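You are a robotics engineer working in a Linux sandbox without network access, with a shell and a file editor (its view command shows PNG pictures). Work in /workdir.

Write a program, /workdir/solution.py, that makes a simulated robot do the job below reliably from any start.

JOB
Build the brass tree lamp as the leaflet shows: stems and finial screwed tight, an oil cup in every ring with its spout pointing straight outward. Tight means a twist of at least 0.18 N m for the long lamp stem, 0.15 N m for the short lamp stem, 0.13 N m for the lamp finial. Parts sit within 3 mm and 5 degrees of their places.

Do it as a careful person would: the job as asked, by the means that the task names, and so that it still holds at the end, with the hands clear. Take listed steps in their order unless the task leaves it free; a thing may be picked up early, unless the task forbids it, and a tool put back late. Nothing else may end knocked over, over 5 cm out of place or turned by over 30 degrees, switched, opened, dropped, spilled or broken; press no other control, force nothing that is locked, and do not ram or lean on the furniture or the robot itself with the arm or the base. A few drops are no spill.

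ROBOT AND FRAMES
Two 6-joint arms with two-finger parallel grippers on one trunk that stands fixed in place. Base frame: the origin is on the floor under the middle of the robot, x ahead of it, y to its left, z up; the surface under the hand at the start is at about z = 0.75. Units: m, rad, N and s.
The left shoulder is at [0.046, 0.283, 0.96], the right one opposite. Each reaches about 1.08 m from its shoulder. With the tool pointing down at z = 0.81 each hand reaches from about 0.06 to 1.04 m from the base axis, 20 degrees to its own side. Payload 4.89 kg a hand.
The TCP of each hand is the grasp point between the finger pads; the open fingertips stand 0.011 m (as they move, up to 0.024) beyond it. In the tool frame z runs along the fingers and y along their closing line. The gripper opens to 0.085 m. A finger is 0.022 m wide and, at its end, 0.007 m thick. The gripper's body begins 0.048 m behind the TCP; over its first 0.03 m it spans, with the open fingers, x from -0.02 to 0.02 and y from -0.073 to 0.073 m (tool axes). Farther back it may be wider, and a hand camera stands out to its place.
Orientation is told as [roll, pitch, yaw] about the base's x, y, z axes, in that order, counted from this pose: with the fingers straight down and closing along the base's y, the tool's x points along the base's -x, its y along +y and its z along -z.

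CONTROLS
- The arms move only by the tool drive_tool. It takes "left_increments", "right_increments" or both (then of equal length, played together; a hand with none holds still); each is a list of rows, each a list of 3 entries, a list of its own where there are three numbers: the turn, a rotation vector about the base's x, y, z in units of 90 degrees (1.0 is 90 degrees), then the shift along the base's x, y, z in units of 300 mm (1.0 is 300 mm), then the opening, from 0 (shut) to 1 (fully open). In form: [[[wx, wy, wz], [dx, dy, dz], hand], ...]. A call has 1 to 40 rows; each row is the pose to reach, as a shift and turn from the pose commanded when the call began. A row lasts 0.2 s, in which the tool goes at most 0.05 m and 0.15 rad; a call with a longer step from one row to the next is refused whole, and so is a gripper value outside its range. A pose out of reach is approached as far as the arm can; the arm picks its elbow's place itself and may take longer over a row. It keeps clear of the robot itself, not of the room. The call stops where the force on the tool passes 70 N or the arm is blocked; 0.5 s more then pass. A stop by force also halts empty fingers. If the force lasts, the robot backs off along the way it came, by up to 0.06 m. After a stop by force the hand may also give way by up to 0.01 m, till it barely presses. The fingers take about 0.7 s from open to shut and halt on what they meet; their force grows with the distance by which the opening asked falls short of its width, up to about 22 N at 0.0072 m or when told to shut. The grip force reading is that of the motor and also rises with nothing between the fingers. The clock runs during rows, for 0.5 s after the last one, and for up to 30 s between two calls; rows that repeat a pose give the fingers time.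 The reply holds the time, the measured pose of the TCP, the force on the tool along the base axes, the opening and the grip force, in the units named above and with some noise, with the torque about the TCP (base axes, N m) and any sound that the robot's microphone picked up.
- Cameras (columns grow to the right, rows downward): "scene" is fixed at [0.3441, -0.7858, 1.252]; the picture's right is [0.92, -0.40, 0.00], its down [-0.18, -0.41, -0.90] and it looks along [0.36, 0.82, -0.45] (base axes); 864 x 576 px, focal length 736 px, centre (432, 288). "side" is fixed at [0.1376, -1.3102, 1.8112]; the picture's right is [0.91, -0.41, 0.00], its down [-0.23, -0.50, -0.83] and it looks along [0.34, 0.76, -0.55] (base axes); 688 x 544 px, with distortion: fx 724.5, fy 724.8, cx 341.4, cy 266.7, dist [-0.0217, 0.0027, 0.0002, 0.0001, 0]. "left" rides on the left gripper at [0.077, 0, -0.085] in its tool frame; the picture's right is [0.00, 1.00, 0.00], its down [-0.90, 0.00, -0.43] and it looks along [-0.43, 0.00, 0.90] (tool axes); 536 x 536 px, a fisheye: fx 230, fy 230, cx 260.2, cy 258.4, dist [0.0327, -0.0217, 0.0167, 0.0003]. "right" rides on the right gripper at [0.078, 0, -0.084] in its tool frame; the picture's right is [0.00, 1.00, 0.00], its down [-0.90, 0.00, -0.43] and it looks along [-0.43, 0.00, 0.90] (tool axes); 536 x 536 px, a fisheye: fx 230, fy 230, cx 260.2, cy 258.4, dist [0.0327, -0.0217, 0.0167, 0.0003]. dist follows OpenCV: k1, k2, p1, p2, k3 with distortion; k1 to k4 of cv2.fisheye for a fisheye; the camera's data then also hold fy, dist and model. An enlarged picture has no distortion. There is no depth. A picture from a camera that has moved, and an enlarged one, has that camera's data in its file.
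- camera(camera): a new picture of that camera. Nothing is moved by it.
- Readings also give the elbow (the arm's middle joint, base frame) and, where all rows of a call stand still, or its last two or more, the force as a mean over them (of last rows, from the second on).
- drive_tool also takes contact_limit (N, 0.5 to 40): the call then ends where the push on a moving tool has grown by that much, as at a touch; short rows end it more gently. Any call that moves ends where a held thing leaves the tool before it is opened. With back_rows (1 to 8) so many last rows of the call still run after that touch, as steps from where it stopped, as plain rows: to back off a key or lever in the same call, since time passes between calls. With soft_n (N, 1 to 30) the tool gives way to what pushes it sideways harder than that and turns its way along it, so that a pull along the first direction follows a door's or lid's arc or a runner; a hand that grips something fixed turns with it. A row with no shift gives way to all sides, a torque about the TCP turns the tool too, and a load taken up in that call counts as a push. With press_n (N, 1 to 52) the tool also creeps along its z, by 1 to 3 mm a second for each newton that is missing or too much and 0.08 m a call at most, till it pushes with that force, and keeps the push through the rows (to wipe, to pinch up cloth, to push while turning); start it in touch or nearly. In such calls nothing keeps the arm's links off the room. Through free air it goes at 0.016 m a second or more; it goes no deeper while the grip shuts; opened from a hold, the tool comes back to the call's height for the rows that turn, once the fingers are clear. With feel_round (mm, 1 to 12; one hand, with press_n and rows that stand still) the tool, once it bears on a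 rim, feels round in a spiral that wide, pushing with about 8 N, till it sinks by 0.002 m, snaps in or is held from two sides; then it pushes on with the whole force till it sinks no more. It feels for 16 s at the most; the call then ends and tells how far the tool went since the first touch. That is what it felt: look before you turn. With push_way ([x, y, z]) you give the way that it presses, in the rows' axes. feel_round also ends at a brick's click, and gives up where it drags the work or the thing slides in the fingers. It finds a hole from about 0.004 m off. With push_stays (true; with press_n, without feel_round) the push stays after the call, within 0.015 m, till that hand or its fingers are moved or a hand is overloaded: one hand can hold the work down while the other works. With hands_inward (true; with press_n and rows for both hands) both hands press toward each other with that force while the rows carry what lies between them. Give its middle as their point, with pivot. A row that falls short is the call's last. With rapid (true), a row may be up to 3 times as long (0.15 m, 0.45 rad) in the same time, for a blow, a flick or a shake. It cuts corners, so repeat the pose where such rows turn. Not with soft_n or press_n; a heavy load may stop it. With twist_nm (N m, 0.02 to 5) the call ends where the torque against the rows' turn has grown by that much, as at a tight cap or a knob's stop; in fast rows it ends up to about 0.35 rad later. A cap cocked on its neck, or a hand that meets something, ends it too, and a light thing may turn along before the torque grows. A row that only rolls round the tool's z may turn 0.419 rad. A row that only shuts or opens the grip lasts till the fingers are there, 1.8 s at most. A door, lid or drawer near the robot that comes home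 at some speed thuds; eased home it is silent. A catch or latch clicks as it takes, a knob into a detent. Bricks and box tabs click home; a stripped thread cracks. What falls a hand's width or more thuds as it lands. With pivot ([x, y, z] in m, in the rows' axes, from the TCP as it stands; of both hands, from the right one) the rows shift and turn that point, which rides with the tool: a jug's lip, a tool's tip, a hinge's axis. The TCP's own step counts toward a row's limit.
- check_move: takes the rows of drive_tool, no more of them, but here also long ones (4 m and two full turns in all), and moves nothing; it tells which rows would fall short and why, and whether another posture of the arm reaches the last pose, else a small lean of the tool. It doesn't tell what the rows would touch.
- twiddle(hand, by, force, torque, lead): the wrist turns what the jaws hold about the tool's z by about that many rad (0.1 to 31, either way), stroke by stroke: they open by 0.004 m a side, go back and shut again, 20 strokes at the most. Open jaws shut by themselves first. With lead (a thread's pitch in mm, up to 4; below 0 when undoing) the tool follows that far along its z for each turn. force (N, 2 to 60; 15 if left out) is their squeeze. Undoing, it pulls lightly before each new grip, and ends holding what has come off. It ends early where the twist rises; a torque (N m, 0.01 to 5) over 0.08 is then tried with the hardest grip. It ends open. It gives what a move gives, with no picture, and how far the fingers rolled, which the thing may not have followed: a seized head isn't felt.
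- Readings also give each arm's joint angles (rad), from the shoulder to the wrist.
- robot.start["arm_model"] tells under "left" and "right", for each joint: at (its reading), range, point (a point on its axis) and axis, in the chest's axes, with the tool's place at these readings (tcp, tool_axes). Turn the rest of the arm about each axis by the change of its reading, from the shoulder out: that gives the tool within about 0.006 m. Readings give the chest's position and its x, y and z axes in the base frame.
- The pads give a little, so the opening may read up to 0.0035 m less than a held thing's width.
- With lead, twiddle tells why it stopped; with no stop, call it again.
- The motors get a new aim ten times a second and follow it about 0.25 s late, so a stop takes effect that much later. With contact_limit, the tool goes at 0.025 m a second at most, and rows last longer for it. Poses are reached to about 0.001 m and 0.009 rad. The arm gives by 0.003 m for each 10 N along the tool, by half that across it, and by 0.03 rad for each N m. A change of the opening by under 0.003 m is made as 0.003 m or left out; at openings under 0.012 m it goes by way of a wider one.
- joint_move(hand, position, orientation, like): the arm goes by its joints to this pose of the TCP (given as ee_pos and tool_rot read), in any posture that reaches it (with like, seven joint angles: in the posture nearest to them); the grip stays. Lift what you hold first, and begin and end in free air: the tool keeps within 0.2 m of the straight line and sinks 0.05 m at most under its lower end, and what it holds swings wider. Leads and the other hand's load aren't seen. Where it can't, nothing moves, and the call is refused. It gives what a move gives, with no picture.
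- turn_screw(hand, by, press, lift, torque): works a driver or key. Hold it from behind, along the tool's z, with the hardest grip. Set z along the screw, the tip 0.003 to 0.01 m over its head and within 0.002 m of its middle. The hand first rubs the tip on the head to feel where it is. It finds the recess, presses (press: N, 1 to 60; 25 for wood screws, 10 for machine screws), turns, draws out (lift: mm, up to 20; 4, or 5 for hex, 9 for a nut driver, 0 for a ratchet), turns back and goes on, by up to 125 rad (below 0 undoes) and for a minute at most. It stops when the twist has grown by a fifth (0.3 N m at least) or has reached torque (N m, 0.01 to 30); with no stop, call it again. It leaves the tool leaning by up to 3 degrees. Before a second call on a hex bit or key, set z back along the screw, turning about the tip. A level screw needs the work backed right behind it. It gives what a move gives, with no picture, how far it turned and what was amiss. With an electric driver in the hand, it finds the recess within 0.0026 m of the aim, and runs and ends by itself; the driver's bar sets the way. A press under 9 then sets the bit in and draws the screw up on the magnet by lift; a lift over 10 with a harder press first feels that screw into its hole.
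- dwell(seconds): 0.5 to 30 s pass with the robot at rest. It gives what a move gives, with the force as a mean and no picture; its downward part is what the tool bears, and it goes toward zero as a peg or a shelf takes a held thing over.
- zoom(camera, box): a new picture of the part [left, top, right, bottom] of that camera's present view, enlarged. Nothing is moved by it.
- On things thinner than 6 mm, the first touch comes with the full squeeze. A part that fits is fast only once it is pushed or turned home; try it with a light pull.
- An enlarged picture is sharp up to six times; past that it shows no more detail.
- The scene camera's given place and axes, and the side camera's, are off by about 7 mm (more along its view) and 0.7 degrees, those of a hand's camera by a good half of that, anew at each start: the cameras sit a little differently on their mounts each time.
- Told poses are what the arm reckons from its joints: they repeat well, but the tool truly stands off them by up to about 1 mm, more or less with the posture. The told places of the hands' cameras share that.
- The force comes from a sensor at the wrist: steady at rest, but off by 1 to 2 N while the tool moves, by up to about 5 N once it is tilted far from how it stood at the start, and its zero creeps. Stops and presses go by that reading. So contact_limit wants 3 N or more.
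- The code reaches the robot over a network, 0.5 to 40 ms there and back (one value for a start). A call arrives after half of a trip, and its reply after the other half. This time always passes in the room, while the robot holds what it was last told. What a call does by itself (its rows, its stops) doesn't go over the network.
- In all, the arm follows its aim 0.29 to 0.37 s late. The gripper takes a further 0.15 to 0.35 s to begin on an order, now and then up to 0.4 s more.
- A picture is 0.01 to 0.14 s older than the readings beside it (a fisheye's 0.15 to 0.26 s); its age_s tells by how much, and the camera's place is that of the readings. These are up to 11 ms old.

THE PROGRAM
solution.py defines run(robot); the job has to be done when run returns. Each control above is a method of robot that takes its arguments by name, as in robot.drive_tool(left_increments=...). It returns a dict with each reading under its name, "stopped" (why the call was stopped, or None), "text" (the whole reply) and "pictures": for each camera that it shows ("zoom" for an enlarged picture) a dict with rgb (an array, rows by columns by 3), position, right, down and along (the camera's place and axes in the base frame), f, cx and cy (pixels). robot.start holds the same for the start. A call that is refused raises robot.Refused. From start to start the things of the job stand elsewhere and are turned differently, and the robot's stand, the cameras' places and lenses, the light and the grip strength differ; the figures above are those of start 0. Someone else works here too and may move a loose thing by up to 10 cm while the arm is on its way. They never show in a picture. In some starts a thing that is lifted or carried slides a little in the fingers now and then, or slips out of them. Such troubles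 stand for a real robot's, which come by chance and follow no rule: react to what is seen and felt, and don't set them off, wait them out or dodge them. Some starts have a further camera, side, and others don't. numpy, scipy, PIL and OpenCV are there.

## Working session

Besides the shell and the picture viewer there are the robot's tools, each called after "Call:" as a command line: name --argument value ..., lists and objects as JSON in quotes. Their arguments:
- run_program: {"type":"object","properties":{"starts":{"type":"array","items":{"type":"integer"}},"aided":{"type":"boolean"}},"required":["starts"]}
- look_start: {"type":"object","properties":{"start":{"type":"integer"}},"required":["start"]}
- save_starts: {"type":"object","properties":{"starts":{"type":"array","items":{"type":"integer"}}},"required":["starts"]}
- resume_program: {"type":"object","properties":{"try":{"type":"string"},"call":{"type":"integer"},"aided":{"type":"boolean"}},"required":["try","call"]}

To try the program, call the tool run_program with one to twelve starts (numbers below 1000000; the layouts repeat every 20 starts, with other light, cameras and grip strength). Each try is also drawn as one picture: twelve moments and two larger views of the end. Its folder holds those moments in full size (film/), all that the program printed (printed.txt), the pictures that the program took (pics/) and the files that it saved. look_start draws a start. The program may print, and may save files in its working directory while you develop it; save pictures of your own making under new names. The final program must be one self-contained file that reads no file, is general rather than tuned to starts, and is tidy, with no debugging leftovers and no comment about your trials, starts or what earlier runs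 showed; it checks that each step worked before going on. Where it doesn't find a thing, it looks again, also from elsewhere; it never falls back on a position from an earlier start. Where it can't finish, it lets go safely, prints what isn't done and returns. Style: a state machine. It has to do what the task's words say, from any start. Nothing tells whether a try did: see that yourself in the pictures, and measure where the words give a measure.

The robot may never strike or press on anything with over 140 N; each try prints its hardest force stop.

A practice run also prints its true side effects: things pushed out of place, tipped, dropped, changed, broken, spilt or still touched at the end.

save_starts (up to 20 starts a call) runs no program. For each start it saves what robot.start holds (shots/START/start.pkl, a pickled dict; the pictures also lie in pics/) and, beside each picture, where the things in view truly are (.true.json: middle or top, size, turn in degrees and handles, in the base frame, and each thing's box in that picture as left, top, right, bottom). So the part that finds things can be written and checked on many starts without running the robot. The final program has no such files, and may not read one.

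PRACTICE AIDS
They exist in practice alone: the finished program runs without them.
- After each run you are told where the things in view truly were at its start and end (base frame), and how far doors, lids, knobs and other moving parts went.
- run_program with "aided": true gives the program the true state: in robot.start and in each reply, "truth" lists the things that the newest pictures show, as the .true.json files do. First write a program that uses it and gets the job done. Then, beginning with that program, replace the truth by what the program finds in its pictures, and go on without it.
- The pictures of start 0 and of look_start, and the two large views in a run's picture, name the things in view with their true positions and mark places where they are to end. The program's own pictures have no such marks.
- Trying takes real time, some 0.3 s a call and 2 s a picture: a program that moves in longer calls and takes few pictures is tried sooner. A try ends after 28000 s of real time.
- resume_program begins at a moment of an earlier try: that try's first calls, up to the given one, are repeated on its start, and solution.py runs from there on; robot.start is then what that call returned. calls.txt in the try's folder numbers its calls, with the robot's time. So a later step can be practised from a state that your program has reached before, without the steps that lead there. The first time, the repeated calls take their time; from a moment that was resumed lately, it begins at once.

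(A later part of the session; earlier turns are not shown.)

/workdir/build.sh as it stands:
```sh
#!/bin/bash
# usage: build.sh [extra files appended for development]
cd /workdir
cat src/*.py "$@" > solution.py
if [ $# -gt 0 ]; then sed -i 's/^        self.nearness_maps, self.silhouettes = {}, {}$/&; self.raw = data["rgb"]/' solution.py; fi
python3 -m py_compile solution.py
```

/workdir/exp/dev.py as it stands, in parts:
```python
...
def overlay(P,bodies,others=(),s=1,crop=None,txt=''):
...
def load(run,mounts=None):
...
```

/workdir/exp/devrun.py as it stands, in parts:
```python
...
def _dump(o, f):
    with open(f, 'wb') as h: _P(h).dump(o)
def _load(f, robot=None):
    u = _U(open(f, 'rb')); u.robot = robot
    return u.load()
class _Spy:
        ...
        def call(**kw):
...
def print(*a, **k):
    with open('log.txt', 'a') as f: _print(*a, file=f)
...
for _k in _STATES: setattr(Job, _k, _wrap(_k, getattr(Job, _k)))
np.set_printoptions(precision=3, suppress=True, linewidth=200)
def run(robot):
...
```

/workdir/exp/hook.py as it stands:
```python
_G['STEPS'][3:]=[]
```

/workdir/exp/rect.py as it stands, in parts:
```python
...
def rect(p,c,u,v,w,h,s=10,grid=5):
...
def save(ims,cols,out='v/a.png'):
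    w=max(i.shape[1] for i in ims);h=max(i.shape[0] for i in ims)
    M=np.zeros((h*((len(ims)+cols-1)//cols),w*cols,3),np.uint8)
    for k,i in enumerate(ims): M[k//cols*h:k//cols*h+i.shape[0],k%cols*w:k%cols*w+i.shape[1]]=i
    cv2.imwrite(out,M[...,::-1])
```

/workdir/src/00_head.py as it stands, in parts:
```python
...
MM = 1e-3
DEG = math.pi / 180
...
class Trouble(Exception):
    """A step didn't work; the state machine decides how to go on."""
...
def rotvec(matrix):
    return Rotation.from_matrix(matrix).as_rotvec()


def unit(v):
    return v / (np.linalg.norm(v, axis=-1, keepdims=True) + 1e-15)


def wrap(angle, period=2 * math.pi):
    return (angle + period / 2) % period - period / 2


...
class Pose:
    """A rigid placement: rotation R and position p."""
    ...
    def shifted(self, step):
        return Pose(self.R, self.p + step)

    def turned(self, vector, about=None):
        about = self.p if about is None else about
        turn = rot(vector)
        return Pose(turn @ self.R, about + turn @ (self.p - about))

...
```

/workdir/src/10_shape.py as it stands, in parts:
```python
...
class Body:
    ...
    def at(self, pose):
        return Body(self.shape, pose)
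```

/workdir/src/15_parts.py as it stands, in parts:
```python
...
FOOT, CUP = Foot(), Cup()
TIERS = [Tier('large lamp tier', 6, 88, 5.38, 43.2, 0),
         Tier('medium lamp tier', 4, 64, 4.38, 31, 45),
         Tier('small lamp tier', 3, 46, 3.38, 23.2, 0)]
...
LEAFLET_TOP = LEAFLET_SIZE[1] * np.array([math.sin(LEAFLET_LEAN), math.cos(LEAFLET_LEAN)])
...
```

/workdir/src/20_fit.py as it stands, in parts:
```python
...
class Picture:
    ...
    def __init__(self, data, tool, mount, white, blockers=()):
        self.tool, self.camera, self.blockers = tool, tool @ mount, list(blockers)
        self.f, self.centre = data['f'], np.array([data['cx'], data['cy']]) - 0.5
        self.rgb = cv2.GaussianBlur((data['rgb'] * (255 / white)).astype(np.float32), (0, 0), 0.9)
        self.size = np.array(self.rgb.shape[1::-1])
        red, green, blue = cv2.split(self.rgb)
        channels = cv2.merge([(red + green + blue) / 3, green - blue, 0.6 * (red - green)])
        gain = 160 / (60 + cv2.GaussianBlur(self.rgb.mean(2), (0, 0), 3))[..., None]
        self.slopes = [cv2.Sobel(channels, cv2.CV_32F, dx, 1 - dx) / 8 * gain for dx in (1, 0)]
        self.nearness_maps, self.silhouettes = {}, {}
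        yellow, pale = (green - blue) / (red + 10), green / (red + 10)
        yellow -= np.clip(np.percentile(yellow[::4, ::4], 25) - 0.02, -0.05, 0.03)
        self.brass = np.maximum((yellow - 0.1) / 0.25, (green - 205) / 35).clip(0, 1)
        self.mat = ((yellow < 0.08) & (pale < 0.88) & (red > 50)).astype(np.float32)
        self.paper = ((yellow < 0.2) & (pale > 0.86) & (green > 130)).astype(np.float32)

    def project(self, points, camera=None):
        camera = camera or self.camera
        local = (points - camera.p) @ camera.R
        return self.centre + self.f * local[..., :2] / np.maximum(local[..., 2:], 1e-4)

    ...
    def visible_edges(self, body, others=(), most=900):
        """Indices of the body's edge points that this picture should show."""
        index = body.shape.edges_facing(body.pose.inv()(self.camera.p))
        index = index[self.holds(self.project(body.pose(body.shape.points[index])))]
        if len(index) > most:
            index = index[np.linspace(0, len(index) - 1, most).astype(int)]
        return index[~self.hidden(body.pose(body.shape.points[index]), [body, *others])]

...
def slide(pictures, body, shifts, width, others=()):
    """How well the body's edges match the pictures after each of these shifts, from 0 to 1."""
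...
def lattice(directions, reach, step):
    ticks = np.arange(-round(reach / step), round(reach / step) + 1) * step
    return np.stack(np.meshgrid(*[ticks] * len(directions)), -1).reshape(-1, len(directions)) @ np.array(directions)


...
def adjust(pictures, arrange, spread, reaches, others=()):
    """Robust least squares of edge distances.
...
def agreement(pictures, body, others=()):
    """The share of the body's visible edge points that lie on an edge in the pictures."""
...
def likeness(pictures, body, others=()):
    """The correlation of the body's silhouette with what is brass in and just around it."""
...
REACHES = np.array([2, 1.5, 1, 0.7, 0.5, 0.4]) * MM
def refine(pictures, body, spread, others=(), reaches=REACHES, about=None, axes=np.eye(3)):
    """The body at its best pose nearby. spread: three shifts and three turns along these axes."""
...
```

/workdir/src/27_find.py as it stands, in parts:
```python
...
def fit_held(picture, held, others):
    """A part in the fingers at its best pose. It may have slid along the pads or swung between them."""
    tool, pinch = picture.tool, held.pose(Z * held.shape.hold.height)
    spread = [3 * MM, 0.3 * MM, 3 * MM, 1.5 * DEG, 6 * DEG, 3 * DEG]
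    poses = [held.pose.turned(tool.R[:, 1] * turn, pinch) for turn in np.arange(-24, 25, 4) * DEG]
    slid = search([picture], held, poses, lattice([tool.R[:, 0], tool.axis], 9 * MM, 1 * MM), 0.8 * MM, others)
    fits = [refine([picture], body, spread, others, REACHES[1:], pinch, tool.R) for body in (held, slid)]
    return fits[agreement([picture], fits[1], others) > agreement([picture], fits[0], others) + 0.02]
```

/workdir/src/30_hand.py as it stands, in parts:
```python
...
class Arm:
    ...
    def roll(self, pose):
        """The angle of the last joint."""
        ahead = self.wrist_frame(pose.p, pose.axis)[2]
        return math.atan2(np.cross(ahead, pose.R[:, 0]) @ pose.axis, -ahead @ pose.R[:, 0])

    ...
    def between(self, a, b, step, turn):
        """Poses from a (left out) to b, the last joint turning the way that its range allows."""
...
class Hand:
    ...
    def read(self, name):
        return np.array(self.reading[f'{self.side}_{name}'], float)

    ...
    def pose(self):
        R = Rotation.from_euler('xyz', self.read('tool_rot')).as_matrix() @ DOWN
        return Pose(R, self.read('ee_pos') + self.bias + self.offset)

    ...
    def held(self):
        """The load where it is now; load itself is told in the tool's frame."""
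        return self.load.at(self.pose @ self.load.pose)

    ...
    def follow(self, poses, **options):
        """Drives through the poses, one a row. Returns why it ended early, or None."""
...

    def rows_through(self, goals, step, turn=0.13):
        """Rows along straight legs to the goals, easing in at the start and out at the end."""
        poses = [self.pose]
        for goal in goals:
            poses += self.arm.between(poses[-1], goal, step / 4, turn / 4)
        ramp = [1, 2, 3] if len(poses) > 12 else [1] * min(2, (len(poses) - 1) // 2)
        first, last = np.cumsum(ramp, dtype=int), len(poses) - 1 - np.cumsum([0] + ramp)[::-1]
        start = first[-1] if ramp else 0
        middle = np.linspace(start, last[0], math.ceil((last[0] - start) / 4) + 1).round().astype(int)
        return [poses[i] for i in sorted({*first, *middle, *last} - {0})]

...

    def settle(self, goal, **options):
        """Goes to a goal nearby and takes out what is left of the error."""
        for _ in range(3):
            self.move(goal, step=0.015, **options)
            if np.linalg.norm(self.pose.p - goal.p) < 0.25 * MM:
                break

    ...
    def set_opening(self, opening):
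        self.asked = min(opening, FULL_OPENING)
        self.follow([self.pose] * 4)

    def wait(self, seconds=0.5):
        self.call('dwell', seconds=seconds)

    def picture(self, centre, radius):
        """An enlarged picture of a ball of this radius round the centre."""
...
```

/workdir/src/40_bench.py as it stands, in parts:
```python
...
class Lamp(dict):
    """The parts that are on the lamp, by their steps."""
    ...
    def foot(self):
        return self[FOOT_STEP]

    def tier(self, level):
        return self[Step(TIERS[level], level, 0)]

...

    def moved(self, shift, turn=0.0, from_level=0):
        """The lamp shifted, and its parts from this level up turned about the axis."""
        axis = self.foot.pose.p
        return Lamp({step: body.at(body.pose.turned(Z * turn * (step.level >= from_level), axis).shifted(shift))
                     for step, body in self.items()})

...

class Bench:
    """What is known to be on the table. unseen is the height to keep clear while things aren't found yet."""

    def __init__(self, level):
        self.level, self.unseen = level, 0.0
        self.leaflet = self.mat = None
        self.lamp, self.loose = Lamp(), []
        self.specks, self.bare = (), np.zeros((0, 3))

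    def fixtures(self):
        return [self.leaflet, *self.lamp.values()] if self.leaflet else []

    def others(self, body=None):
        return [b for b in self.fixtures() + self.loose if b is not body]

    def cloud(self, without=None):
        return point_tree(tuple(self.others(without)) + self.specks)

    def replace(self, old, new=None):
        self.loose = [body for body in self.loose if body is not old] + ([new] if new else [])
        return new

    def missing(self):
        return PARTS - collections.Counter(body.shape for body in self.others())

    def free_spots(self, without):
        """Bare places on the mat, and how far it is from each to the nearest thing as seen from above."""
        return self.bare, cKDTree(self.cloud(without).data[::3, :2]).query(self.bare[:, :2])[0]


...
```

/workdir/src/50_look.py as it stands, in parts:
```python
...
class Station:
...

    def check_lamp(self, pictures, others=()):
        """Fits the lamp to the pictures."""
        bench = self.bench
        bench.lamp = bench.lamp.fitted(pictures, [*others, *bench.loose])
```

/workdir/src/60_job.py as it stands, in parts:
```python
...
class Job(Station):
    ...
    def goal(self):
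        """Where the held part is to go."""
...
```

Call:
resume_program --try "010_start1" --call 59

```text
start 1: the program crashed; ended at 168 s after 7 calls; force stops 0; side effects: gl tier0 is still touched; picture: runs/012_start1/film.png
truly, at the start (base frame, m): lamp foot middle [0.67, 0.05, 0.81], turned -90.0 degrees; oil cup middle [0.575, -0.109, 0.772], turned -90.0 degrees; oil cup middle [0.575, -0.184, 0.772], turned -90.0 degrees; oil cup middle [0.575, -0.259, 0.772], turned -90.0 degrees; large lamp tier middle [0.65, 0.355, 0.767], turned 0.0 degrees; oil cup middle [0.649, -0.109, 0.772], turned -90.0 degrees; oil cup middle [0.649, -0.184, 0.772], turned -90.0 degrees; medium lamp tier middle [0.81, 0.215, 0.767], turned -70.0 degrees; oil cup middle [0.575, -0.334, 0.772], turned -90.0 degrees; oil cup middle [0.649, -0.259, 0.772], turned -90.0 degrees; oil cup middle [0.649, -0.334, 0.772], turned -90.0 degrees; oil cup middle [0.723, -0.109, 0.772], turned -90.0 degrees; small lamp tier middle [0.841, 0.398, 0.767], turned -75.0 degrees; oil cup middle [0.723, -0.184, 0.772], turned -90.0 degrees; oil cup middle [0.723, -0.259, 0.772], turned -90.0 degrees; oil cup middle [0.723, -0.334, 0.772], turned -90.0 degrees
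truly, at the end (base frame, m): lamp foot middle [0.67, 0.05, 0.81], turned -90.0 degrees; oil cup middle [0.575, -0.109, 0.772], turned -90.0 degrees; oil cup middle [0.575, -0.184, 0.772], turned -90.0 degrees; oil cup middle [0.575, -0.259, 0.772], turned -90.0 degrees; large lamp tier middle [0.67, 0.05, 0.887], turned -30.0 degrees; oil cup middle [0.649, -0.109, 0.772], turned -90.0 degrees; oil cup middle [0.649, -0.184, 0.772], turned -90.0 degrees; medium lamp tier middle [0.81, 0.215, 0.767], turned -70.0 degrees; oil cup middle [0.575, -0.334, 0.772], turned -90.0 degrees; oil cup middle [0.649, -0.259, 0.772], turned -90.0 degrees; oil cup middle [0.649, -0.334, 0.772], turned -90.0 degrees; oil cup middle [0.723, -0.109, 0.772], turned -90.0 degrees; small lamp tier middle [0.841, 0.398, 0.767], turned -75.0 degrees; oil cup middle [0.723, -0.184, 0.772], turned -90.0 degrees; oil cup middle [0.723, -0.259, 0.772], turned -90.0 degrees; oil cup middle [0.723, -0.334, 0.772], turned -90.0 degrees
Traceback (most recent call last):
  File "solution.py", line 1719, in run
    job.run(getattr(job, name))
    ~~~~~~~^^^^^^^^^^^^^^^^^^^^
  File "solution.py", line 1448, in run
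    state = state()
  File "solution.py", line 1703, in state
    try: return fn(self)
                ~~^^^^^^
  File "solution.py", line 1566, in aim
    held = fit_held(picture, held, self.bench.others())
  File "solution.py", line 757, in fit_held
    return fits[agreement([picture], fits[1], others) > agreement([picture], fits[0], others) + 0.02]
           ~~~~^^^^^^^^^^^^^^^^^^^^^^^^^^^^^^^^^^^^^^^^^^^^^^^^^^^^^^^^^^^^^^^^^^^^^^^^^^^^^^^^^^^^^^
TypeError: list indices must be integers or slices, not numpy.bool
```

```bash
cd /workdir && cat $(ls -d runs/* | tail -1)/log.txt | cut -c1-600
```

```text
[59 t=0 cpu=1] choose
[59 t=0 cpu=2] approach l large lamp tier [0.649 0.354 0.767] -> large lamp tier
[61 t=155 cpu=2] grasp
    #62 l 18 rows {'contact_limit': 4.0} -> None F[ 0.1 -0.2  0.8] T[0.02 0.   0.01] op 44.0
[64 t=164 cpu=2] carry
[65 t=168 cpu=2] aim
```

```bash
cd /workdir && python3 - <<'E'
s=open('src/27_find.py').read()
s=s.replace('''    fits = [refine([picture], body, spread, others, REACHES[1:], pinch, tool.R) for body in (held, slid)]
    return fits[agreement([picture], fits[1], others) > agreement([picture], fits[0], others) + 0.02]''','''    held, slid = (refine([picture], body, spread, others, REACHES[1:], pinch, tool.R) for body in (held, slid))
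    return slid if agreement([picture], slid, others) > agreement([picture], held, others) + 0.02 else held''')
open('src/27_find.py','w').write(s)
s=open('exp/devrun.py').read()
s=s.replace("np.set_printoptions(precision=3",'''_fh = fit_held
def fit_held(picture, held, others):
    r = _fh(picture, held, others); T = picture.tool; pinch = Z * held.shape.hold.height
    print('    held: shift', (T.R.T @ (r.pose(pinch) - held.pose(pinch)) / MM).round(2), 'turn', (T.R.T @ rotvec(r.pose.R @ held.pose.R.T) / DEG).round(1), 'agr %.2f->%.2f like %.2f' % (agreement([picture], held, others), agreement([picture], r, others), likeness([picture], r, others)))
    return r
_lf = Lamp.fitted
def _fitted(self, pictures, others):
    r = _lf(self, pictures, others)
    fr = [b for s, b in r.items() if s.shape is not CUP]
    print('    lamp: shift', ((r.foot.pose.p - self.foot.pose.p) / MM).round(2), 'turn %.2f' % (wrap(r.foot.pose.yaw - self.foot.pose.yaw) / DEG), 'agr', np.round([agreement(pictures, b, [o for o in r.values() if o is not b] + others) for b in fr], 2))
    return r
Lamp.fitted = _fitted
_fr = fit_resting
def fit_resting(pictures, body, others, reach=3 * MM):
    r = _fr(pictures, body, others, reach)
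    if reach > 5 * MM: print('    close: shift', ((r.middle - body.middle) / MM).round(2), 'turn %.1f agr %.2f like %.2f' % (rotvec(r.pose.R @ body.pose.R.T)[2] / DEG, agreement(pictures, r, others), likeness(pictures, r, others)))
    return r
np.set_printoptions(precision=3''')
open('exp/devrun.py','w').write(s)
E
./build.sh exp/devrun.py
```

```text
(no output)
```

Call:
resume_program --try "010_start1" --call 59

```text
start 1: the program ran to its end; ended at 404 s after 60 calls; force stops 0; side effects: none; picture: runs/013_start1/film.png
truly, at the start (base frame, m): lamp foot middle [0.67, 0.05, 0.81], turned -90.0 degrees; oil cup middle [0.575, -0.109, 0.772], turned -90.0 degrees; oil cup middle [0.575, -0.184, 0.772], turned -90.0 degrees; oil cup middle [0.575, -0.259, 0.772], turned -90.0 degrees; large lamp tier middle [0.65, 0.355, 0.767], turned 0.0 degrees; oil cup middle [0.649, -0.109, 0.772], turned -90.0 degrees; oil cup middle [0.649, -0.184, 0.772], turned -90.0 degrees; medium lamp tier middle [0.81, 0.215, 0.767], turned -70.0 degrees; oil cup middle [0.575, -0.334, 0.772], turned -90.0 degrees; oil cup middle [0.649, -0.259, 0.772], turned -90.0 degrees; oil cup middle [0.649, -0.334, 0.772], turned -90.0 degrees; oil cup middle [0.723, -0.109, 0.772], turned -90.0 degrees; small lamp tier middle [0.841, 0.398, 0.767], turned -75.0 degrees; oil cup middle [0.723, -0.184, 0.772], turned -90.0 degrees; oil cup middle [0.723, -0.259, 0.772], turned -90.0 degrees; oil cup middle [0.723, -0.334, 0.772], turned -90.0 degrees
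truly, at the end (base frame, m): lamp foot middle [0.67, 0.051, 0.81], turned -100.0 degrees; oil cup middle [0.575, -0.109, 0.772], turned -90.0 degrees; oil cup middle [0.575, -0.184, 0.772], turned -90.0 degrees; oil cup middle [0.575, -0.259, 0.772], turned -90.0 degrees; large lamp tier middle [0.671, 0.05, 0.842], turned -40.0 degrees; oil cup middle [0.649, -0.109, 0.772], turned -90.0 degrees; oil cup middle [0.649, -0.184, 0.772], turned -90.0 degrees; medium lamp tier middle [0.81, 0.215, 0.767], turned -70.0 degrees; oil cup middle [0.575, -0.334, 0.772], turned -90.0 degrees; oil cup middle [0.649, -0.259, 0.772], turned -90.0 degrees; oil cup middle [0.649, -0.334, 0.772], turned -90.0 degrees; oil cup middle [0.723, -0.109, 0.772], turned -90.0 degrees; small lamp tier middle [0.841, 0.398, 0.767], turned -75.0 degrees; oil cup middle [0.723, -0.184, 0.772], turned -90.0 degrees; oil cup middle [0.723, -0.259, 0.772], turned -90.0 degrees; oil cup middle [0.723, -0.334, 0.772], turned -90.0 degrees
```

```bash
cd /workdir && cat $(ls -d runs/* | tail -1)/log.txt | cut -c1-700
```

```text
[59 t=0 cpu=0] choose
[59 t=0 cpu=2] approach l large lamp tier [0.649 0.354 0.767] -> large lamp tier
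    close: shift [0.18 0.02 0.  ] turn -0.0 agr 0.81 like 0.90
[61 t=155 cpu=2] grasp
    #62 l 18 rows {'contact_limit': 4.0} -> None F[-0.1  0.1  0.5] T[-0.02 -0.04  0.  ] op 44.0
[64 t=164 cpu=2] carry
[65 t=168 cpu=2] aim
    held: shift [ 0.55 -0.19 -0.73] turn [ 0.1  0.1 -0.1] agr 0.61->0.76 like 0.92
    lamp: shift [ 0.31 -0.34 -0.28] turn 0.00 agr [0.84]
[66 t=168 cpu=3] lower
    #70 l 29 rows {'contact_limit': 4.0} -> stopped in row 29 (left hand): touch F[ 0.2  0.  -1.3] T[ 0.    0.01 -0.02] op 30.0
lowered 27.000000000000025 0.9131461495242021
[70 t=180 cpu=3] release
[72 t=185 cpu=3] check
[73 t=185 cpu=3] choose
[73 t=185 cpu=7] approach l long lamp stem [ 0.78  -0.072  0.773] -> [0.675 0.274 0.773]
    close: shift [ 0.75 -0.22  0.  ] turn 0.6 agr 0.80 like 0.92
[75 t=192 cpu=7] grasp
    #76 l 18 rows {'contact_limit': 4.0} -> None F[ 0.2 -0.3  0.7] T[ 0.01 -0.01  0.  ] op 40.8
[78 t=201 cpu=7] carry
[79 t=206 cpu=8] aim
    held: shift [-0.65  0.23  0.99] turn [ 0.  -0.4  0.2] agr 0.74->0.87 like 0.92
[80 t=206 cpu=8] lower
    #84 l 8 rows {'contact_limit': 4.0} -> None F[-0.2 -0.1 -0.1] T[ 0.01 -0.05  0.01] op 28.0
lowered 0.0 -0.7172108050822468
[84 t=214 cpu=8] release
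[86 t=218 cpu=8] choose
[86 t=218 cpu=9] approach l long lamp stem [0.626 0.274 0.773] -> [0.626 0.274 0.759]
    close: shift [-2.48 -3.53  0.  ] turn -0.2 agr 0.76 like 0.91
[88 t=223 cpu=10] choose
[88 t=223 cpu=11] approach l long lamp stem [0.624 0.27  0.773] -> [0.616 0.274 0.759]
    close: shift [-0.12  0.05  0.  ] turn -0.1 agr 0.79 like 0.91
[90 t=226 cpu=11] grasp
    #91 l 18 rows {'contact_limit': 4.0} -> None F[0.7 1.3 0.7] T[-0.13  0.06 -0.13] op 42.0
[93 t=236 cpu=11] carry
[94 t=240 cpu=11] aim
    held: shift [-0.71 -0.11  0.49] turn [-0.1  0.3 -0.5] agr 0.59->0.79 like 0.97
[95 t=240 cpu=11] lower
    #99 l 7 rows {'contact_limit': 4.0} -> None F[-1.8 -0.6 -1.2] T[-0.11 -0.06  0.12] op 26.8
lowered 0.0 0.12318509225006657
[99 t=248 cpu=11] release
[101 t=253 cpu=11] choose
[101 t=253 cpu=12] approach l long lamp stem [0.616 0.274 0.808] -> long lamp stem
    close: shift [-1.06 -0.48  0.  ] turn -0.0 agr 0.86 like 0.92
[103 t=257 cpu=12] grasp
    #104 l 18 rows {'contact_limit': 4.0} -> None F[-0.3 -0.3  0.8] T[ 0.04 -0.06 -0.01] op 42.4
[106 t=266 cpu=12] carry
[107 t=269 cpu=12] aim
    held: shift [-0.98 -0.35  5.85] turn [-0.1 -0.2  0.7] agr 0.15->0.85 like 0.96
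    lamp: shift [ 0.22 -0.16  0.72] turn 0.00 agr [0.71 0.82]
[108 t=269 cpu=13] lower
    #112 l 17 rows {'contact_limit': 4.0} -> stopped in row 12 (left hand): touch F[ 0.4 -0.7 -2.1] T[ 0.07  0.05 -0.01] op 26.8
lowered 11.000000000000009 5.109201915086237
[112 t=278 cpu=13] screw
    #113 twiddle {'hand': 'left', 'by': 31, 'force': 15, 'torque': 0.216, 'lead': 1.5} -> None | fingers rolled: 18.151 strokes: 7
    #114 twiddle {'hand': 'left', 'by': 31, 'force': 15, 'torque': 0.216, 'lead': 1.5} -> the twist at the wrist rose to the torque asked for | fingers rolled: 7.086 strokes: 5 stopped: the twist at the wrist rose to the torque asked for
[114 t=394 cpu=13] release
[116 t=398 cpu=13] check
[117 t=398 cpu=13] choose
[117 t=398 cpu=13] approach r oil cup [ 0.647 -0.11   0.772] -> oil cup 1 of the large lamp tier
approach: drive_tool was refused: row 4 steps farther than a row can; nothing moved
[119 t=404 cpu=13] recover
```

```bash
cd /workdir && tail -8 runs/013_start1/calls.txt && python3 - <<'E'
s=open('src/30_hand.py').read()
old=s[s.index('    def rows_through'):s.index('    def settle')]
s=s.replace(old,'''    def leg(self, a, b, step, turn=0.12):
        """Rows along the straight way from a to b, easing in at the start and out at the end."""
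        poses = [a, *self.arm.between(a, b, step / 10, turn / 10)]
        way = np.cumsum([max(np.linalg.norm(q.p - p.p) / step, np.linalg.norm(rotvec(q.R @ p.R.T)) / turn)
                         for p, q in itertools.pairwise(poses)])
        marks = [0.0]
        while marks[-1] < way[-1]:
            marks.append(marks[-1] + min(1.0, 0.3 * len(marks), max(0.2, (way[-1] - marks[-1]) / 2)))
        return [poses[1 + i] for i in np.searchsorted(way[:-1], marks[1:])]

    def move(self, *goals, step=0.04, **options):
        rows = [pose for a, b in itertools.pairwise([self.pose, *goals]) for pose in self.leg(a, b, step)]
        if stopped := self.follow(rows + [goals[-1]] * 2, **options):
            raise Trouble(f'the {self.side} hand was stopped: {stopped}')

''')
open('src/30_hand.py','w').write(s)
E
echo /workdir/runs/013_start1/snap/0114_release.pkl > exp/resume.txt
cat > exp/hook.py <<'E'
h=job.hands[0]
print('opening',h.opening,'roll',h.arm.roll(h.pose),'z',h.pose.p,'goal',job.goal().p,'held',h.held.pose.p)
job.bench.lamp[job.move.step]=job.move.body.at(job.goal())
def look():
    P=h.picture(job.goal().p,.11);job.check_lamp([P])
h.wait(1);print(h.read('torque'),h.read('contact_force'))
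L=job.bench.lamp;P=h.picture(job.goal().p,.11)
job.bench.lamp=max((L.moved(np.zeros(3),a*DEG) for a in range(-20,5,2)),key=lambda l:slide([P],l.tier(0),np.zeros((1,3)),1*MM)[0]);look();print('tier yaw',job.bench.lamp.tier(0).pose.yaw/DEG)
h.set_opening(0);h.wait(1);print('shut',h.read('torque'),h.read('contact_force'),h.read('gripper_force'))
y0=h.pose.yaw
for k in range(12):
    h.follow([h.pose.turned(-Z*0.008)]*4);print(round((h.pose.yaw-y0)/DEG,2),h.read('torque'),h.read('contact_force'))
    if k%4==3: look()
job.release=lambda:None
E
./build.sh exp/devrun.py
```

```text
111 275.1 s drive_tool
112 278.1 s drive_tool
113 345.6 s twiddle
114 394.5 s twiddle
115 396.0 s drive_tool
116 398.4 s drive_tool
117 398.5 s zoom
118 403.9 s drive_tool
```

Call:
resume_program --try "013_start1" --call 114

```text
start 1: the program crashed; ended at 418 s after 20 calls; force stops 0; side effects: gl stem0 is still touched; picture: runs/014_start1/film.png
truly, at the start (base frame, m): lamp foot middle [0.67, 0.05, 0.81], turned -90.0 degrees; oil cup middle [0.575, -0.109, 0.772], turned -90.0 degrees; oil cup middle [0.575, -0.184, 0.772], turned -90.0 degrees; oil cup middle [0.575, -0.259, 0.772], turned -90.0 degrees; large lamp tier middle [0.65, 0.355, 0.767], turned 0.0 degrees; oil cup middle [0.649, -0.109, 0.772], turned -90.0 degrees; oil cup middle [0.649, -0.184, 0.772], turned -90.0 degrees; medium lamp tier middle [0.81, 0.215, 0.767], turned -70.0 degrees; oil cup middle [0.575, -0.334, 0.772], turned -90.0 degrees; oil cup middle [0.649, -0.259, 0.772], turned -90.0 degrees; oil cup middle [0.649, -0.334, 0.772], turned -90.0 degrees; oil cup middle [0.723, -0.109, 0.772], turned -90.0 degrees; small lamp tier middle [0.841, 0.398, 0.767], turned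 -75.0 degrees; oil cup middle [0.723, -0.184, 0.772], turned -90.0 degrees; oil cup middle [0.723, -0.259, 0.772], turned -90.0 degrees; oil cup middle [0.723, -0.334, 0.772], turned -90.0 degrees
truly, at the end (base frame, m): lamp foot middle [0.67, 0.051, 0.81], turned -98.0 degrees; oil cup middle [0.575, -0.109, 0.772], turned -90.0 degrees; oil cup middle [0.575, -0.184, 0.772], turned -90.0 degrees; oil cup middle [0.575, -0.259, 0.772], turned -90.0 degrees; large lamp tier middle [0.67, 0.05, 0.842], turned -39.0 degrees; oil cup middle [0.649, -0.109, 0.772], turned -90.0 degrees; oil cup middle [0.649, -0.184, 0.772], turned -90.0 degrees; medium lamp tier middle [0.81, 0.215, 0.767], turned -70.0 degrees; oil cup middle [0.575, -0.334, 0.772], turned -90.0 degrees; oil cup middle [0.649, -0.259, 0.772], turned -90.0 degrees; oil cup middle [0.649, -0.334, 0.772], turned -90.0 degrees; oil cup middle [0.723, -0.109, 0.772], turned -90.0 degrees; small lamp tier middle [0.841, 0.398, 0.767], turned -75.0 degrees; oil cup middle [0.723, -0.184, 0.772], turned -90.0 degrees; oil cup middle [0.723, -0.259, 0.772], turned -90.0 degrees; oil cup middle [0.723, -0.334, 0.772], turned -90.0 degrees
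Traceback (most recent call last):
  File "solution.py", line 1737, in run
    _dump((job, 'end', spy.n), 'snap/end.pkl')
    ~~~~~^^^^^^^^^^^^^^^^^^^^^^^^^^^^^^^^^^^^^
  File "solution.py", line 1663, in _dump
    with open(f, 'wb') as h: _P(h).dump(o)
                             ~~~~~~~~~~^^^
_pickle.PicklingError: Can't pickle <function <lambda> at 0x7faa7493f6a0>: import of module '<run_path>' failed
```

```bash
cd /workdir && cat $(ls -d runs/* | tail -1)/log.txt | cut -c1-300
```

```text
opening 0.0412 roll 0.6051074607319288 z [0.67  0.05  0.929] goal [0.67  0.049 0.85 ] held [0.669 0.05  0.845]
    #115 dwell {'seconds': 1} -> None | 
[ 0.01 -0.01 -0.01] [ 0.  -0.1  0.9]
    lamp: shift [-0.56  0.73 -0.6 ] turn 0.00 agr [0.92 0.61 0.85]
tier yaw -7.761050661445179
    #119 dwell {'seconds': 1} -> None | 
shut [ 0.03 -0.02  0.01] [-0.1 -0.1  0.8] 37.7
-0.11 [ 0.01 -0.02  0.2 ] [ 0.  -0.2  0.7]
-0.34 [0.08 0.02 0.19] [ 0.2 -0.5  0.7]
-0.92 [0.08 0.   0.22] [ 0.3 -0.6  0.6]
-1.15 [ 0.07 -0.03  0.2 ] [ 0.  -0.3  0.6]
    lamp: shift [-0.05 -0.01 -0.17] turn 0.00 agr [0.92 0.58 0.83]
-1.72 [ 0.06 -0.01  0.24] [ 0.1 -0.4  0.6]
-2.35 [0.06 0.05 0.26] [ 0.5 -0.5  0.7]
-2.92 [0.1  0.   0.28] [ 0.1 -0.7  0.6]
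-2.98 [0.07 0.03 0.25] [ 0.5 -0.5  0.8]
    lamp: shift [-0.    0.03 -0.07] turn 0.00 agr [0.92 0.58 0.82]
-3.61 [ 0.06 -0.01  0.29] [ 0.2 -0.5  0.7]
-4.13 [ 0.08 -0.01  0.28] [ 0.1 -0.6  0.6]
-4.64 [0.06 0.01 0.32] [ 0.3 -0.6  0.8]
-5.04 [0.07 0.   0.32] [ 0.3 -0.6  0.8]
    lamp: shift [ 0.03 -0.2  -0.03] turn 0.00 agr [0.95 0.59 0.8 ]
```

View /workdir/runs/013_start1/film.png

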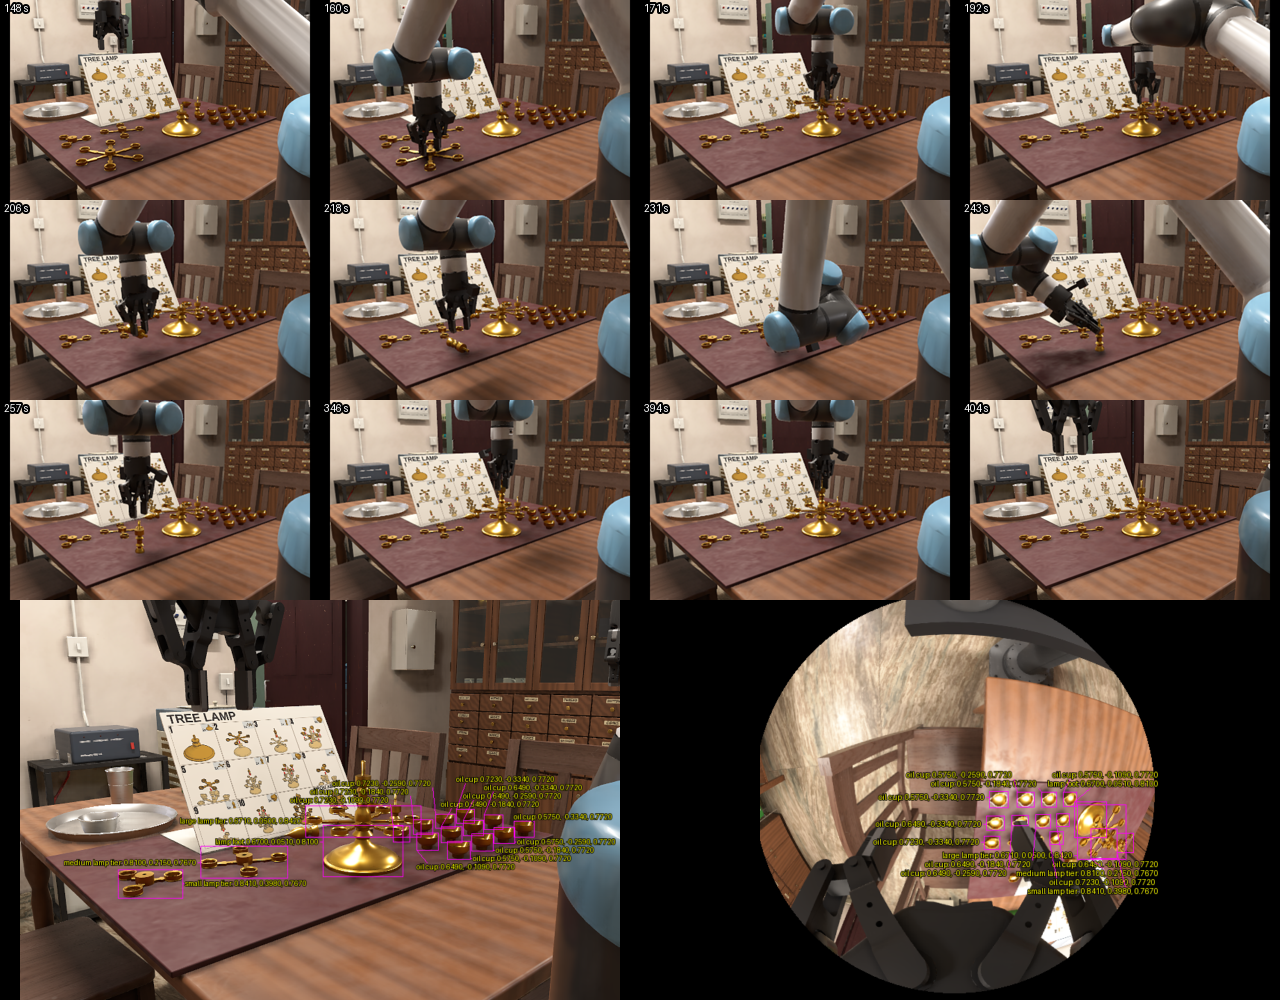

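```bash
cd /workdir && ls v runs/003_start0/pics | head -60
```

```text
runs/003_start0/pics:
000_left.json
000_left.png
000_right.json
000_right.png
000_scene.json
000_scene.png
000_side.json
000_side.png
001_zoom.json
001_zoom.png
002_zoom.json
002_zoom.png
003_zoom.json
003_zoom.png
004_zoom.json
004_zoom.png
005_zoom.json
005_zoom.png
006_zoom.json
006_zoom.png
007_zoom.json
007_zoom.png

v:
a.png
b.png
m0.png
m1.png
m2.png
m3.png
m4.png
```

```bash
cd /workdir && cat > exp/l2.py <<'E'
exec(open('/workdir/exp/dev.py').read())
D,T=load('009_start13');d=pickle.load(open('exp/bench_13.pkl','rb'));L=Pose(*d['leaflet'])
up=unit(np.insert(LEAFLET_TOP,1,0));u,v=np.meshgrid(np.linspace(.21,-.21,1100),np.linspace(.297,0,780))
P=D['right']['wide'][0]
px=P.project(L(u[...,None]*Y+v[...,None]*up)).astype(np.float32)
cv2.imwrite('v/a.png',cv2.remap(P.raw,px,None,cv2.INTER_CUBIC)[...,::-1])
E
python3 exp/l2.py; python3 - <<'E'
from PIL import Image
import glob
ims=[Image.open(f).convert('RGB') for f in sorted(glob.glob('/workdir/runs/003_start0/pics/*zoom.png'))]
W=Image.new('RGB',(7*200,200))
for i,m in enumerate(ims): W.paste(m.resize((200,200)),(200*i,0))
W.save('/workdir/v/b.png')
E
```

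```text
(no output)
```

View /workdir/v/b.png

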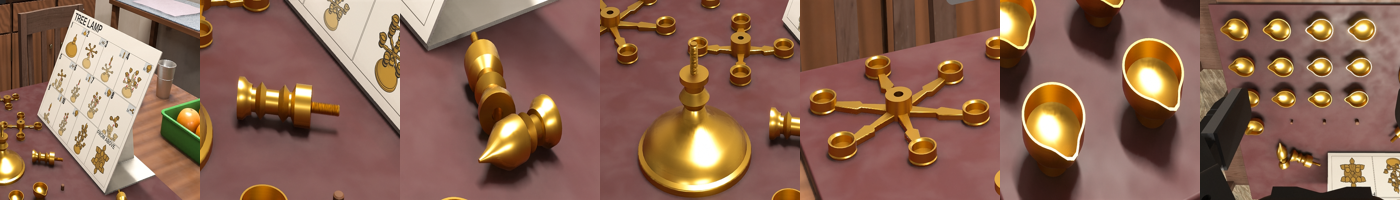

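View /workdir/runs/003_start0/pics/001_zoom.png

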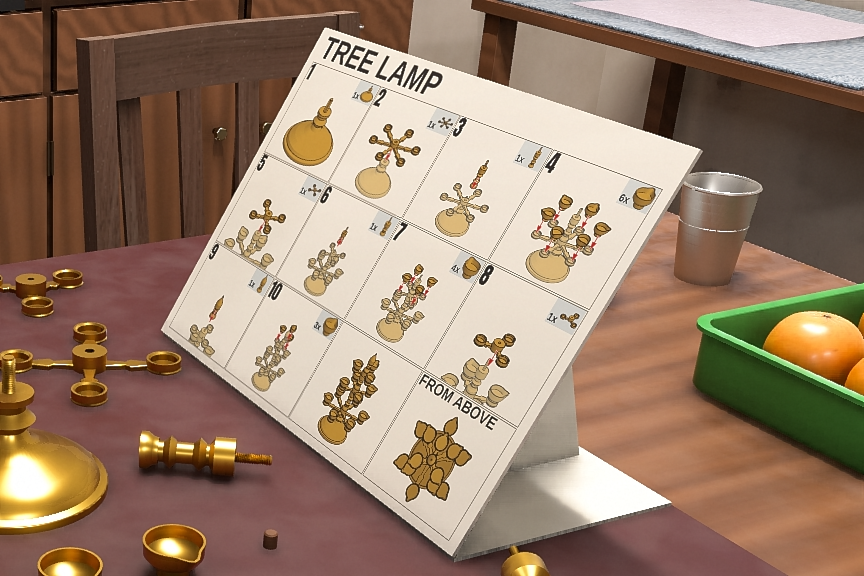

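```bash
cd /workdir && python3 - <<'E'
s=open('src/40_bench.py').read()
old=s[s.index('    def moved(self'):s.index('class Bench:')]
s=s.replace(old,'''    def moved(self, shift, turns):
        """The lamp shifted, and the parts of each level turned about the axis by an angle of their own."""
        axis = self.foot.pose.p
        return Lamp({step: body.at(body.pose.turned(Z * turns[step.level], axis).shifted(shift))
                     for step, body in self.items()})

    def frame(self):
        return [body for step, body in self.items() if step.shape is not CUP]

    def fitted(self, pictures, others):
        """The lamp at its best pose nearby. Its cups are left out of the fit, as they may have shifted."""
        cups = [body for step, body in self.items() if step.shape is CUP]
        x = adjust(pictures, lambda x: (self.moved(x[:3], x[3] + x[4:]).frame(), None),
                   [3 * MM, 3 * MM, 1 * MM, 2 * DEG, *[0.5 * DEG] * len(TIERS)], REACHES, others + cups)
        return self.moved(x[:3], x[3] + x[4:])

    def sought(self, pictures, reach, others):
        """The lamp as the pictures show it within this reach of where it is, its tiers turned any way."""
        lamp, turns = self, np.zeros(len(TIERS))
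        for span, step in ((reach, max(reach / 30, 1 * MM)), (3 * MM, 1 * MM)):
            shifts = lattice([X, Y], span, step)
            score = sum(slide(pictures, body, shifts, step, others) for body in lamp.frame() if body.shape not in TIERS)
            lamp = lamp.moved(shifts[np.argmax(score)], turns)
        for step, body in lamp.items():
            if step.shape in TIERS:
                angles = np.arange(-0.5, 0.5, 0.02) * step.shape.period
                scores = [slide(pictures, body.at(body.pose.turned(Z * angle)), np.zeros((1, 3)), 1 * MM, others)[0]
                          for angle in angles]
                turns[step.level] = angles[np.argmax(scores)]
        return lamp.moved(np.zeros(3), turns).fitted(pictures, others)

    def agreement(self, pictures, others):
        """The least agreement with the pictures among the frame's parts that they show well."""
        scores = []
        for body in self.frame():
            rest = [other for other in self.values() if other is not body] + others
            if sum(len(picture.visible_edges(body, rest)) for picture in pictures) > 100:
                scores.append(agreement(pictures, body, rest))
        return min(scores, default=0.0)


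''')
open('src/40_bench.py','w').write(s)
s=open('src/50_look.py').read()
old=s[s.index('    def check_lamp'):]
s=s.replace(old,'''    def check_lamp(self, pictures, held=()):
        """Fits the lamp to the pictures, seeking it farther afield if it isn't where it was."""
        known, others = self.bench.lamp, [*held, *self.bench.loose]
        for reach in (0, 6 * MM, 0.11):
            lamp = known.sought(pictures, reach, others) if reach else known.fitted(pictures, others)
            if lamp.agreement(pictures, others) > 0.45:
                self.bench.lamp = lamp
                return
        raise Trouble('the lamp does not look as it should')
''')
open('src/50_look.py','w').write(s)
s=open('exp/devrun.py').read()
s=s.replace("""'turn %.2f' % (wrap(r.foot.pose.yaw - self.foot.pose.yaw) / DEG), 'agr'""","""'yaws', np.round([b.pose.yaw / DEG for b in fr if b.shape in TIERS], 1), 'agr'""")
s=s.replace("    _dump((job, 'end', spy.n), 'snap/end.pkl')","    if not vars(job).keys() & set(_STATES): _dump((job, 'end', spy.n), 'snap/end.pkl')")
open('exp/devrun.py','w').write(s)
E
echo /workdir/runs/013_start1/snap/0112_screw.pkl > exp/resume.txt
cat > exp/hook.py <<'E'
h=job.hands[0]
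step=job.move.step
for k in range(12):
    st=h.call('twiddle',hand='left',by=2.6,force=15,torque=.216,lead=1.5)
    P=h.picture(job.goal().p,.11);job.check_lamp([P],[job.move.body.at(job.goal())]);print('  tcp',(h.pose.p-job.goal().p)/MM,'tilt %.2f'%((math.pi-h.pose.tilt)/DEG),'roll %.2f'%h.arm.roll(h.pose),'t',spy.t)
    if st: break
job.screw=lambda:None
E
./build.sh exp/devrun.py
```

```text
(no output)
```

Call:
resume_program --try "013_start1" --call 112

```text
start 1: the program ran to its end; ended at 476 s after 20 calls; force stops 0; side effects: none; picture: runs/015_start1/film.png
truly, at the start (base frame, m): lamp foot middle [0.67, 0.05, 0.81], turned -90.0 degrees; oil cup middle [0.575, -0.109, 0.772], turned -90.0 degrees; oil cup middle [0.575, -0.184, 0.772], turned -90.0 degrees; oil cup middle [0.575, -0.259, 0.772], turned -90.0 degrees; large lamp tier middle [0.65, 0.355, 0.767], turned 0.0 degrees; oil cup middle [0.649, -0.109, 0.772], turned -90.0 degrees; oil cup middle [0.649, -0.184, 0.772], turned -90.0 degrees; medium lamp tier middle [0.81, 0.215, 0.767], turned -70.0 degrees; oil cup middle [0.575, -0.334, 0.772], turned -90.0 degrees; oil cup middle [0.649, -0.259, 0.772], turned -90.0 degrees; oil cup middle [0.649, -0.334, 0.772], turned -90.0 degrees; oil cup middle [0.723, -0.109, 0.772], turned -90.0 degrees; small lamp tier middle [0.841, 0.398, 0.767], turned -75.0 degrees; oil cup middle [0.723, -0.184, 0.772], turned -90.0 degrees; oil cup middle [0.723, -0.259, 0.772], turned -90.0 degrees; oil cup middle [0.723, -0.334, 0.772], turned -90.0 degrees
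truly, at the end (base frame, m): lamp foot middle [0.67, 0.05, 0.81], turned -91.0 degrees; oil cup middle [0.575, -0.109, 0.772], turned -90.0 degrees; oil cup middle [0.575, -0.184, 0.772], turned -90.0 degrees; oil cup middle [0.575, -0.259, 0.772], turned -90.0 degrees; large lamp tier middle [0.67, 0.05, 0.842], turned -32.0 degrees; oil cup middle [0.649, -0.109, 0.772], turned -90.0 degrees; oil cup middle [0.649, -0.184, 0.772], turned -90.0 degrees; medium lamp tier middle [0.81, 0.215, 0.767], turned -70.0 degrees; oil cup middle [0.575, -0.334, 0.772], turned -90.0 degrees; oil cup middle [0.649, -0.259, 0.772], turned -90.0 degrees; oil cup middle [0.649, -0.334, 0.772], turned -90.0 degrees; oil cup middle [0.723, -0.109, 0.772], turned -90.0 degrees; small lamp tier middle [0.841, 0.398, 0.767], turned -75.0 degrees; oil cup middle [0.723, -0.184, 0.772], turned -90.0 degrees; oil cup middle [0.723, -0.259, 0.772], turned -90.0 degrees; oil cup middle [0.723, -0.334, 0.772], turned -90.0 degrees
```

```bash
cd /workdir && cat $(ls -d runs/* | tail -1)/log.txt | sed 's/{.*}//' | cut -c1-200
```

```text
    #113 twiddle  -> None | fingers rolled: 2.601 strokes: 3
    lamp: shift [0.01 0.18 0.09] yaws [-0.1] agr [0.89 0.8 ]
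  tcp [-0.609  0.573 83.197] tilt 0.40 roll -0.65 t 296.6
    #115 twiddle  -> None | fingers rolled: 2.601 strokes: 3
    lamp: shift [-0.19  0.02 -0.27] yaws [-0.2] agr [0.92 0.72]
  tcp [-0.263 -0.081 82.604] tilt 0.70 roll -1.13 t 314.7
    #117 twiddle  -> None | fingers rolled: 2.601 strokes: 3
    lamp: shift [-0.44  0.02 -0.28] yaws [-0.3] agr [0.89 0.61]
  tcp [-0.705 -0.499 82.698] tilt 0.99 roll -1.62 t 332.7
    #119 twiddle  -> None | fingers rolled: 2.601 strokes: 2
    lamp: shift [-0.25  0.06 -0.15] yaws [-0.5] agr [0.87 0.55]
  tcp [ 0.546  0.579 82.913] tilt 0.83 roll -2.12 t 350.3
    #121 twiddle  -> None | fingers rolled: 2.601 strokes: 2
    lamp: shift [ 0.29  0.15 -0.19] yaws [-0.4] agr [0.89 0.52]
  tcp [-1.047 -0.052 82.822] tilt 0.74 roll -2.61 t 367.4
    #123 twiddle  -> None | fingers rolled: 2.601 strokes: 3
    lamp: shift [-0.07 -0.21  0.3 ] yaws [-0.4] agr [0.9  0.54]
  tcp [ 0.361  0.708 82.49 ] tilt 0.93 roll -2.06 t 392.2
    #125 twiddle  -> None | fingers rolled: 2.601 strokes: 2
    lamp: shift [-0.25  0.13 -0.25] yaws [-0.5] agr [0.92 0.5 ]
  tcp [ 0.2    0.359 82.16 ] tilt 0.93 roll -2.55 t 408.9
    #127 twiddle  -> None | fingers rolled: 2.601 strokes: 3
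    lamp: shift [ 0.2  -0.19  0.13] yaws [-0.4] agr [0.89 0.55]
  tcp [-0.204  0.481 81.737] tilt 1.10 roll -2.01 t 434.0
    #129 twiddle  -> None | fingers rolled: 2.601 strokes: 2
    lamp: shift [-0.18  0.06  0.1 ] yaws [-0.6] agr [0.93 0.55]
  tcp [ 0.049  0.403 81.348] tilt 1.18 roll -2.50 t 451.1
    #131 twiddle  -> the twist at the wrist rose to the torque asked for | fingers rolled: 1.379 strokes: 3 stopped: the twist at the wrist rose to the torque asked for
    lamp: shift [ 0.25 -0.21 -0.03] yaws [-1.5] agr [0.93 0.59]
  tcp [-0.397 -0.504 80.704] tilt 0.86 roll -1.43 t 476.4
```

```bash
cd /workdir && cat > exp/off.py <<'E'
exec(open('/workdir/exp/dev.py').read())
_src=open('/workdir/src/20_fit.py').read()
exec(_src.replace("self.nearness_maps, self.silhouettes = {}, {}","self.nearness_maps, self.silhouettes = {}, {}; self.raw = data['rgb']"))
exec(open('/workdir/exp/devrun.py').read());print=_print
def snaps(run): return sorted(glob.glob(f'/workdir/runs/{run}*/snap/*'))
def snap(run,key): return _load([f for f in snaps(run) if key in f.split('/')[-1]][0])
E
cat > exp/t1.py <<'E'
exec(open('/workdir/exp/off.py').read())
job,_,_=snap('013','0116_check.pkl');P=snap('013','0116_check.pics')[0]
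job.check_lamp([P]);L=job.bench.lamp
print([agreement([P],b,[o for o in L.values() if o is not b]) for b in L.values()])
ims=[overlay(P,list(L.values()),s=1.4)]
job,_,_=snap('013','0108_lower.pkl');P=snap('013','0107_aim.pics')[0];h=job.hands[0]
ims.append(overlay(P,list(job.bench.lamp.values())+[h.load.at(P.tool@h.load.pose)],s=1.4))
rect.save(ims,2)
E
python3 exp/t1.py
```

```text
    lamp: shift [-0.45  0.63 -0.73] yaws [0.1] agr [0.72 0.03 0.79]
    lamp: shift [ 0.6  -0.38 -0.75] yaws [-10.2] agr [0.91 0.47 0.78]
[np.float64(0.9083333333333333), np.float64(0.4729299363057325), np.float64(0.7794561933534743)]
```

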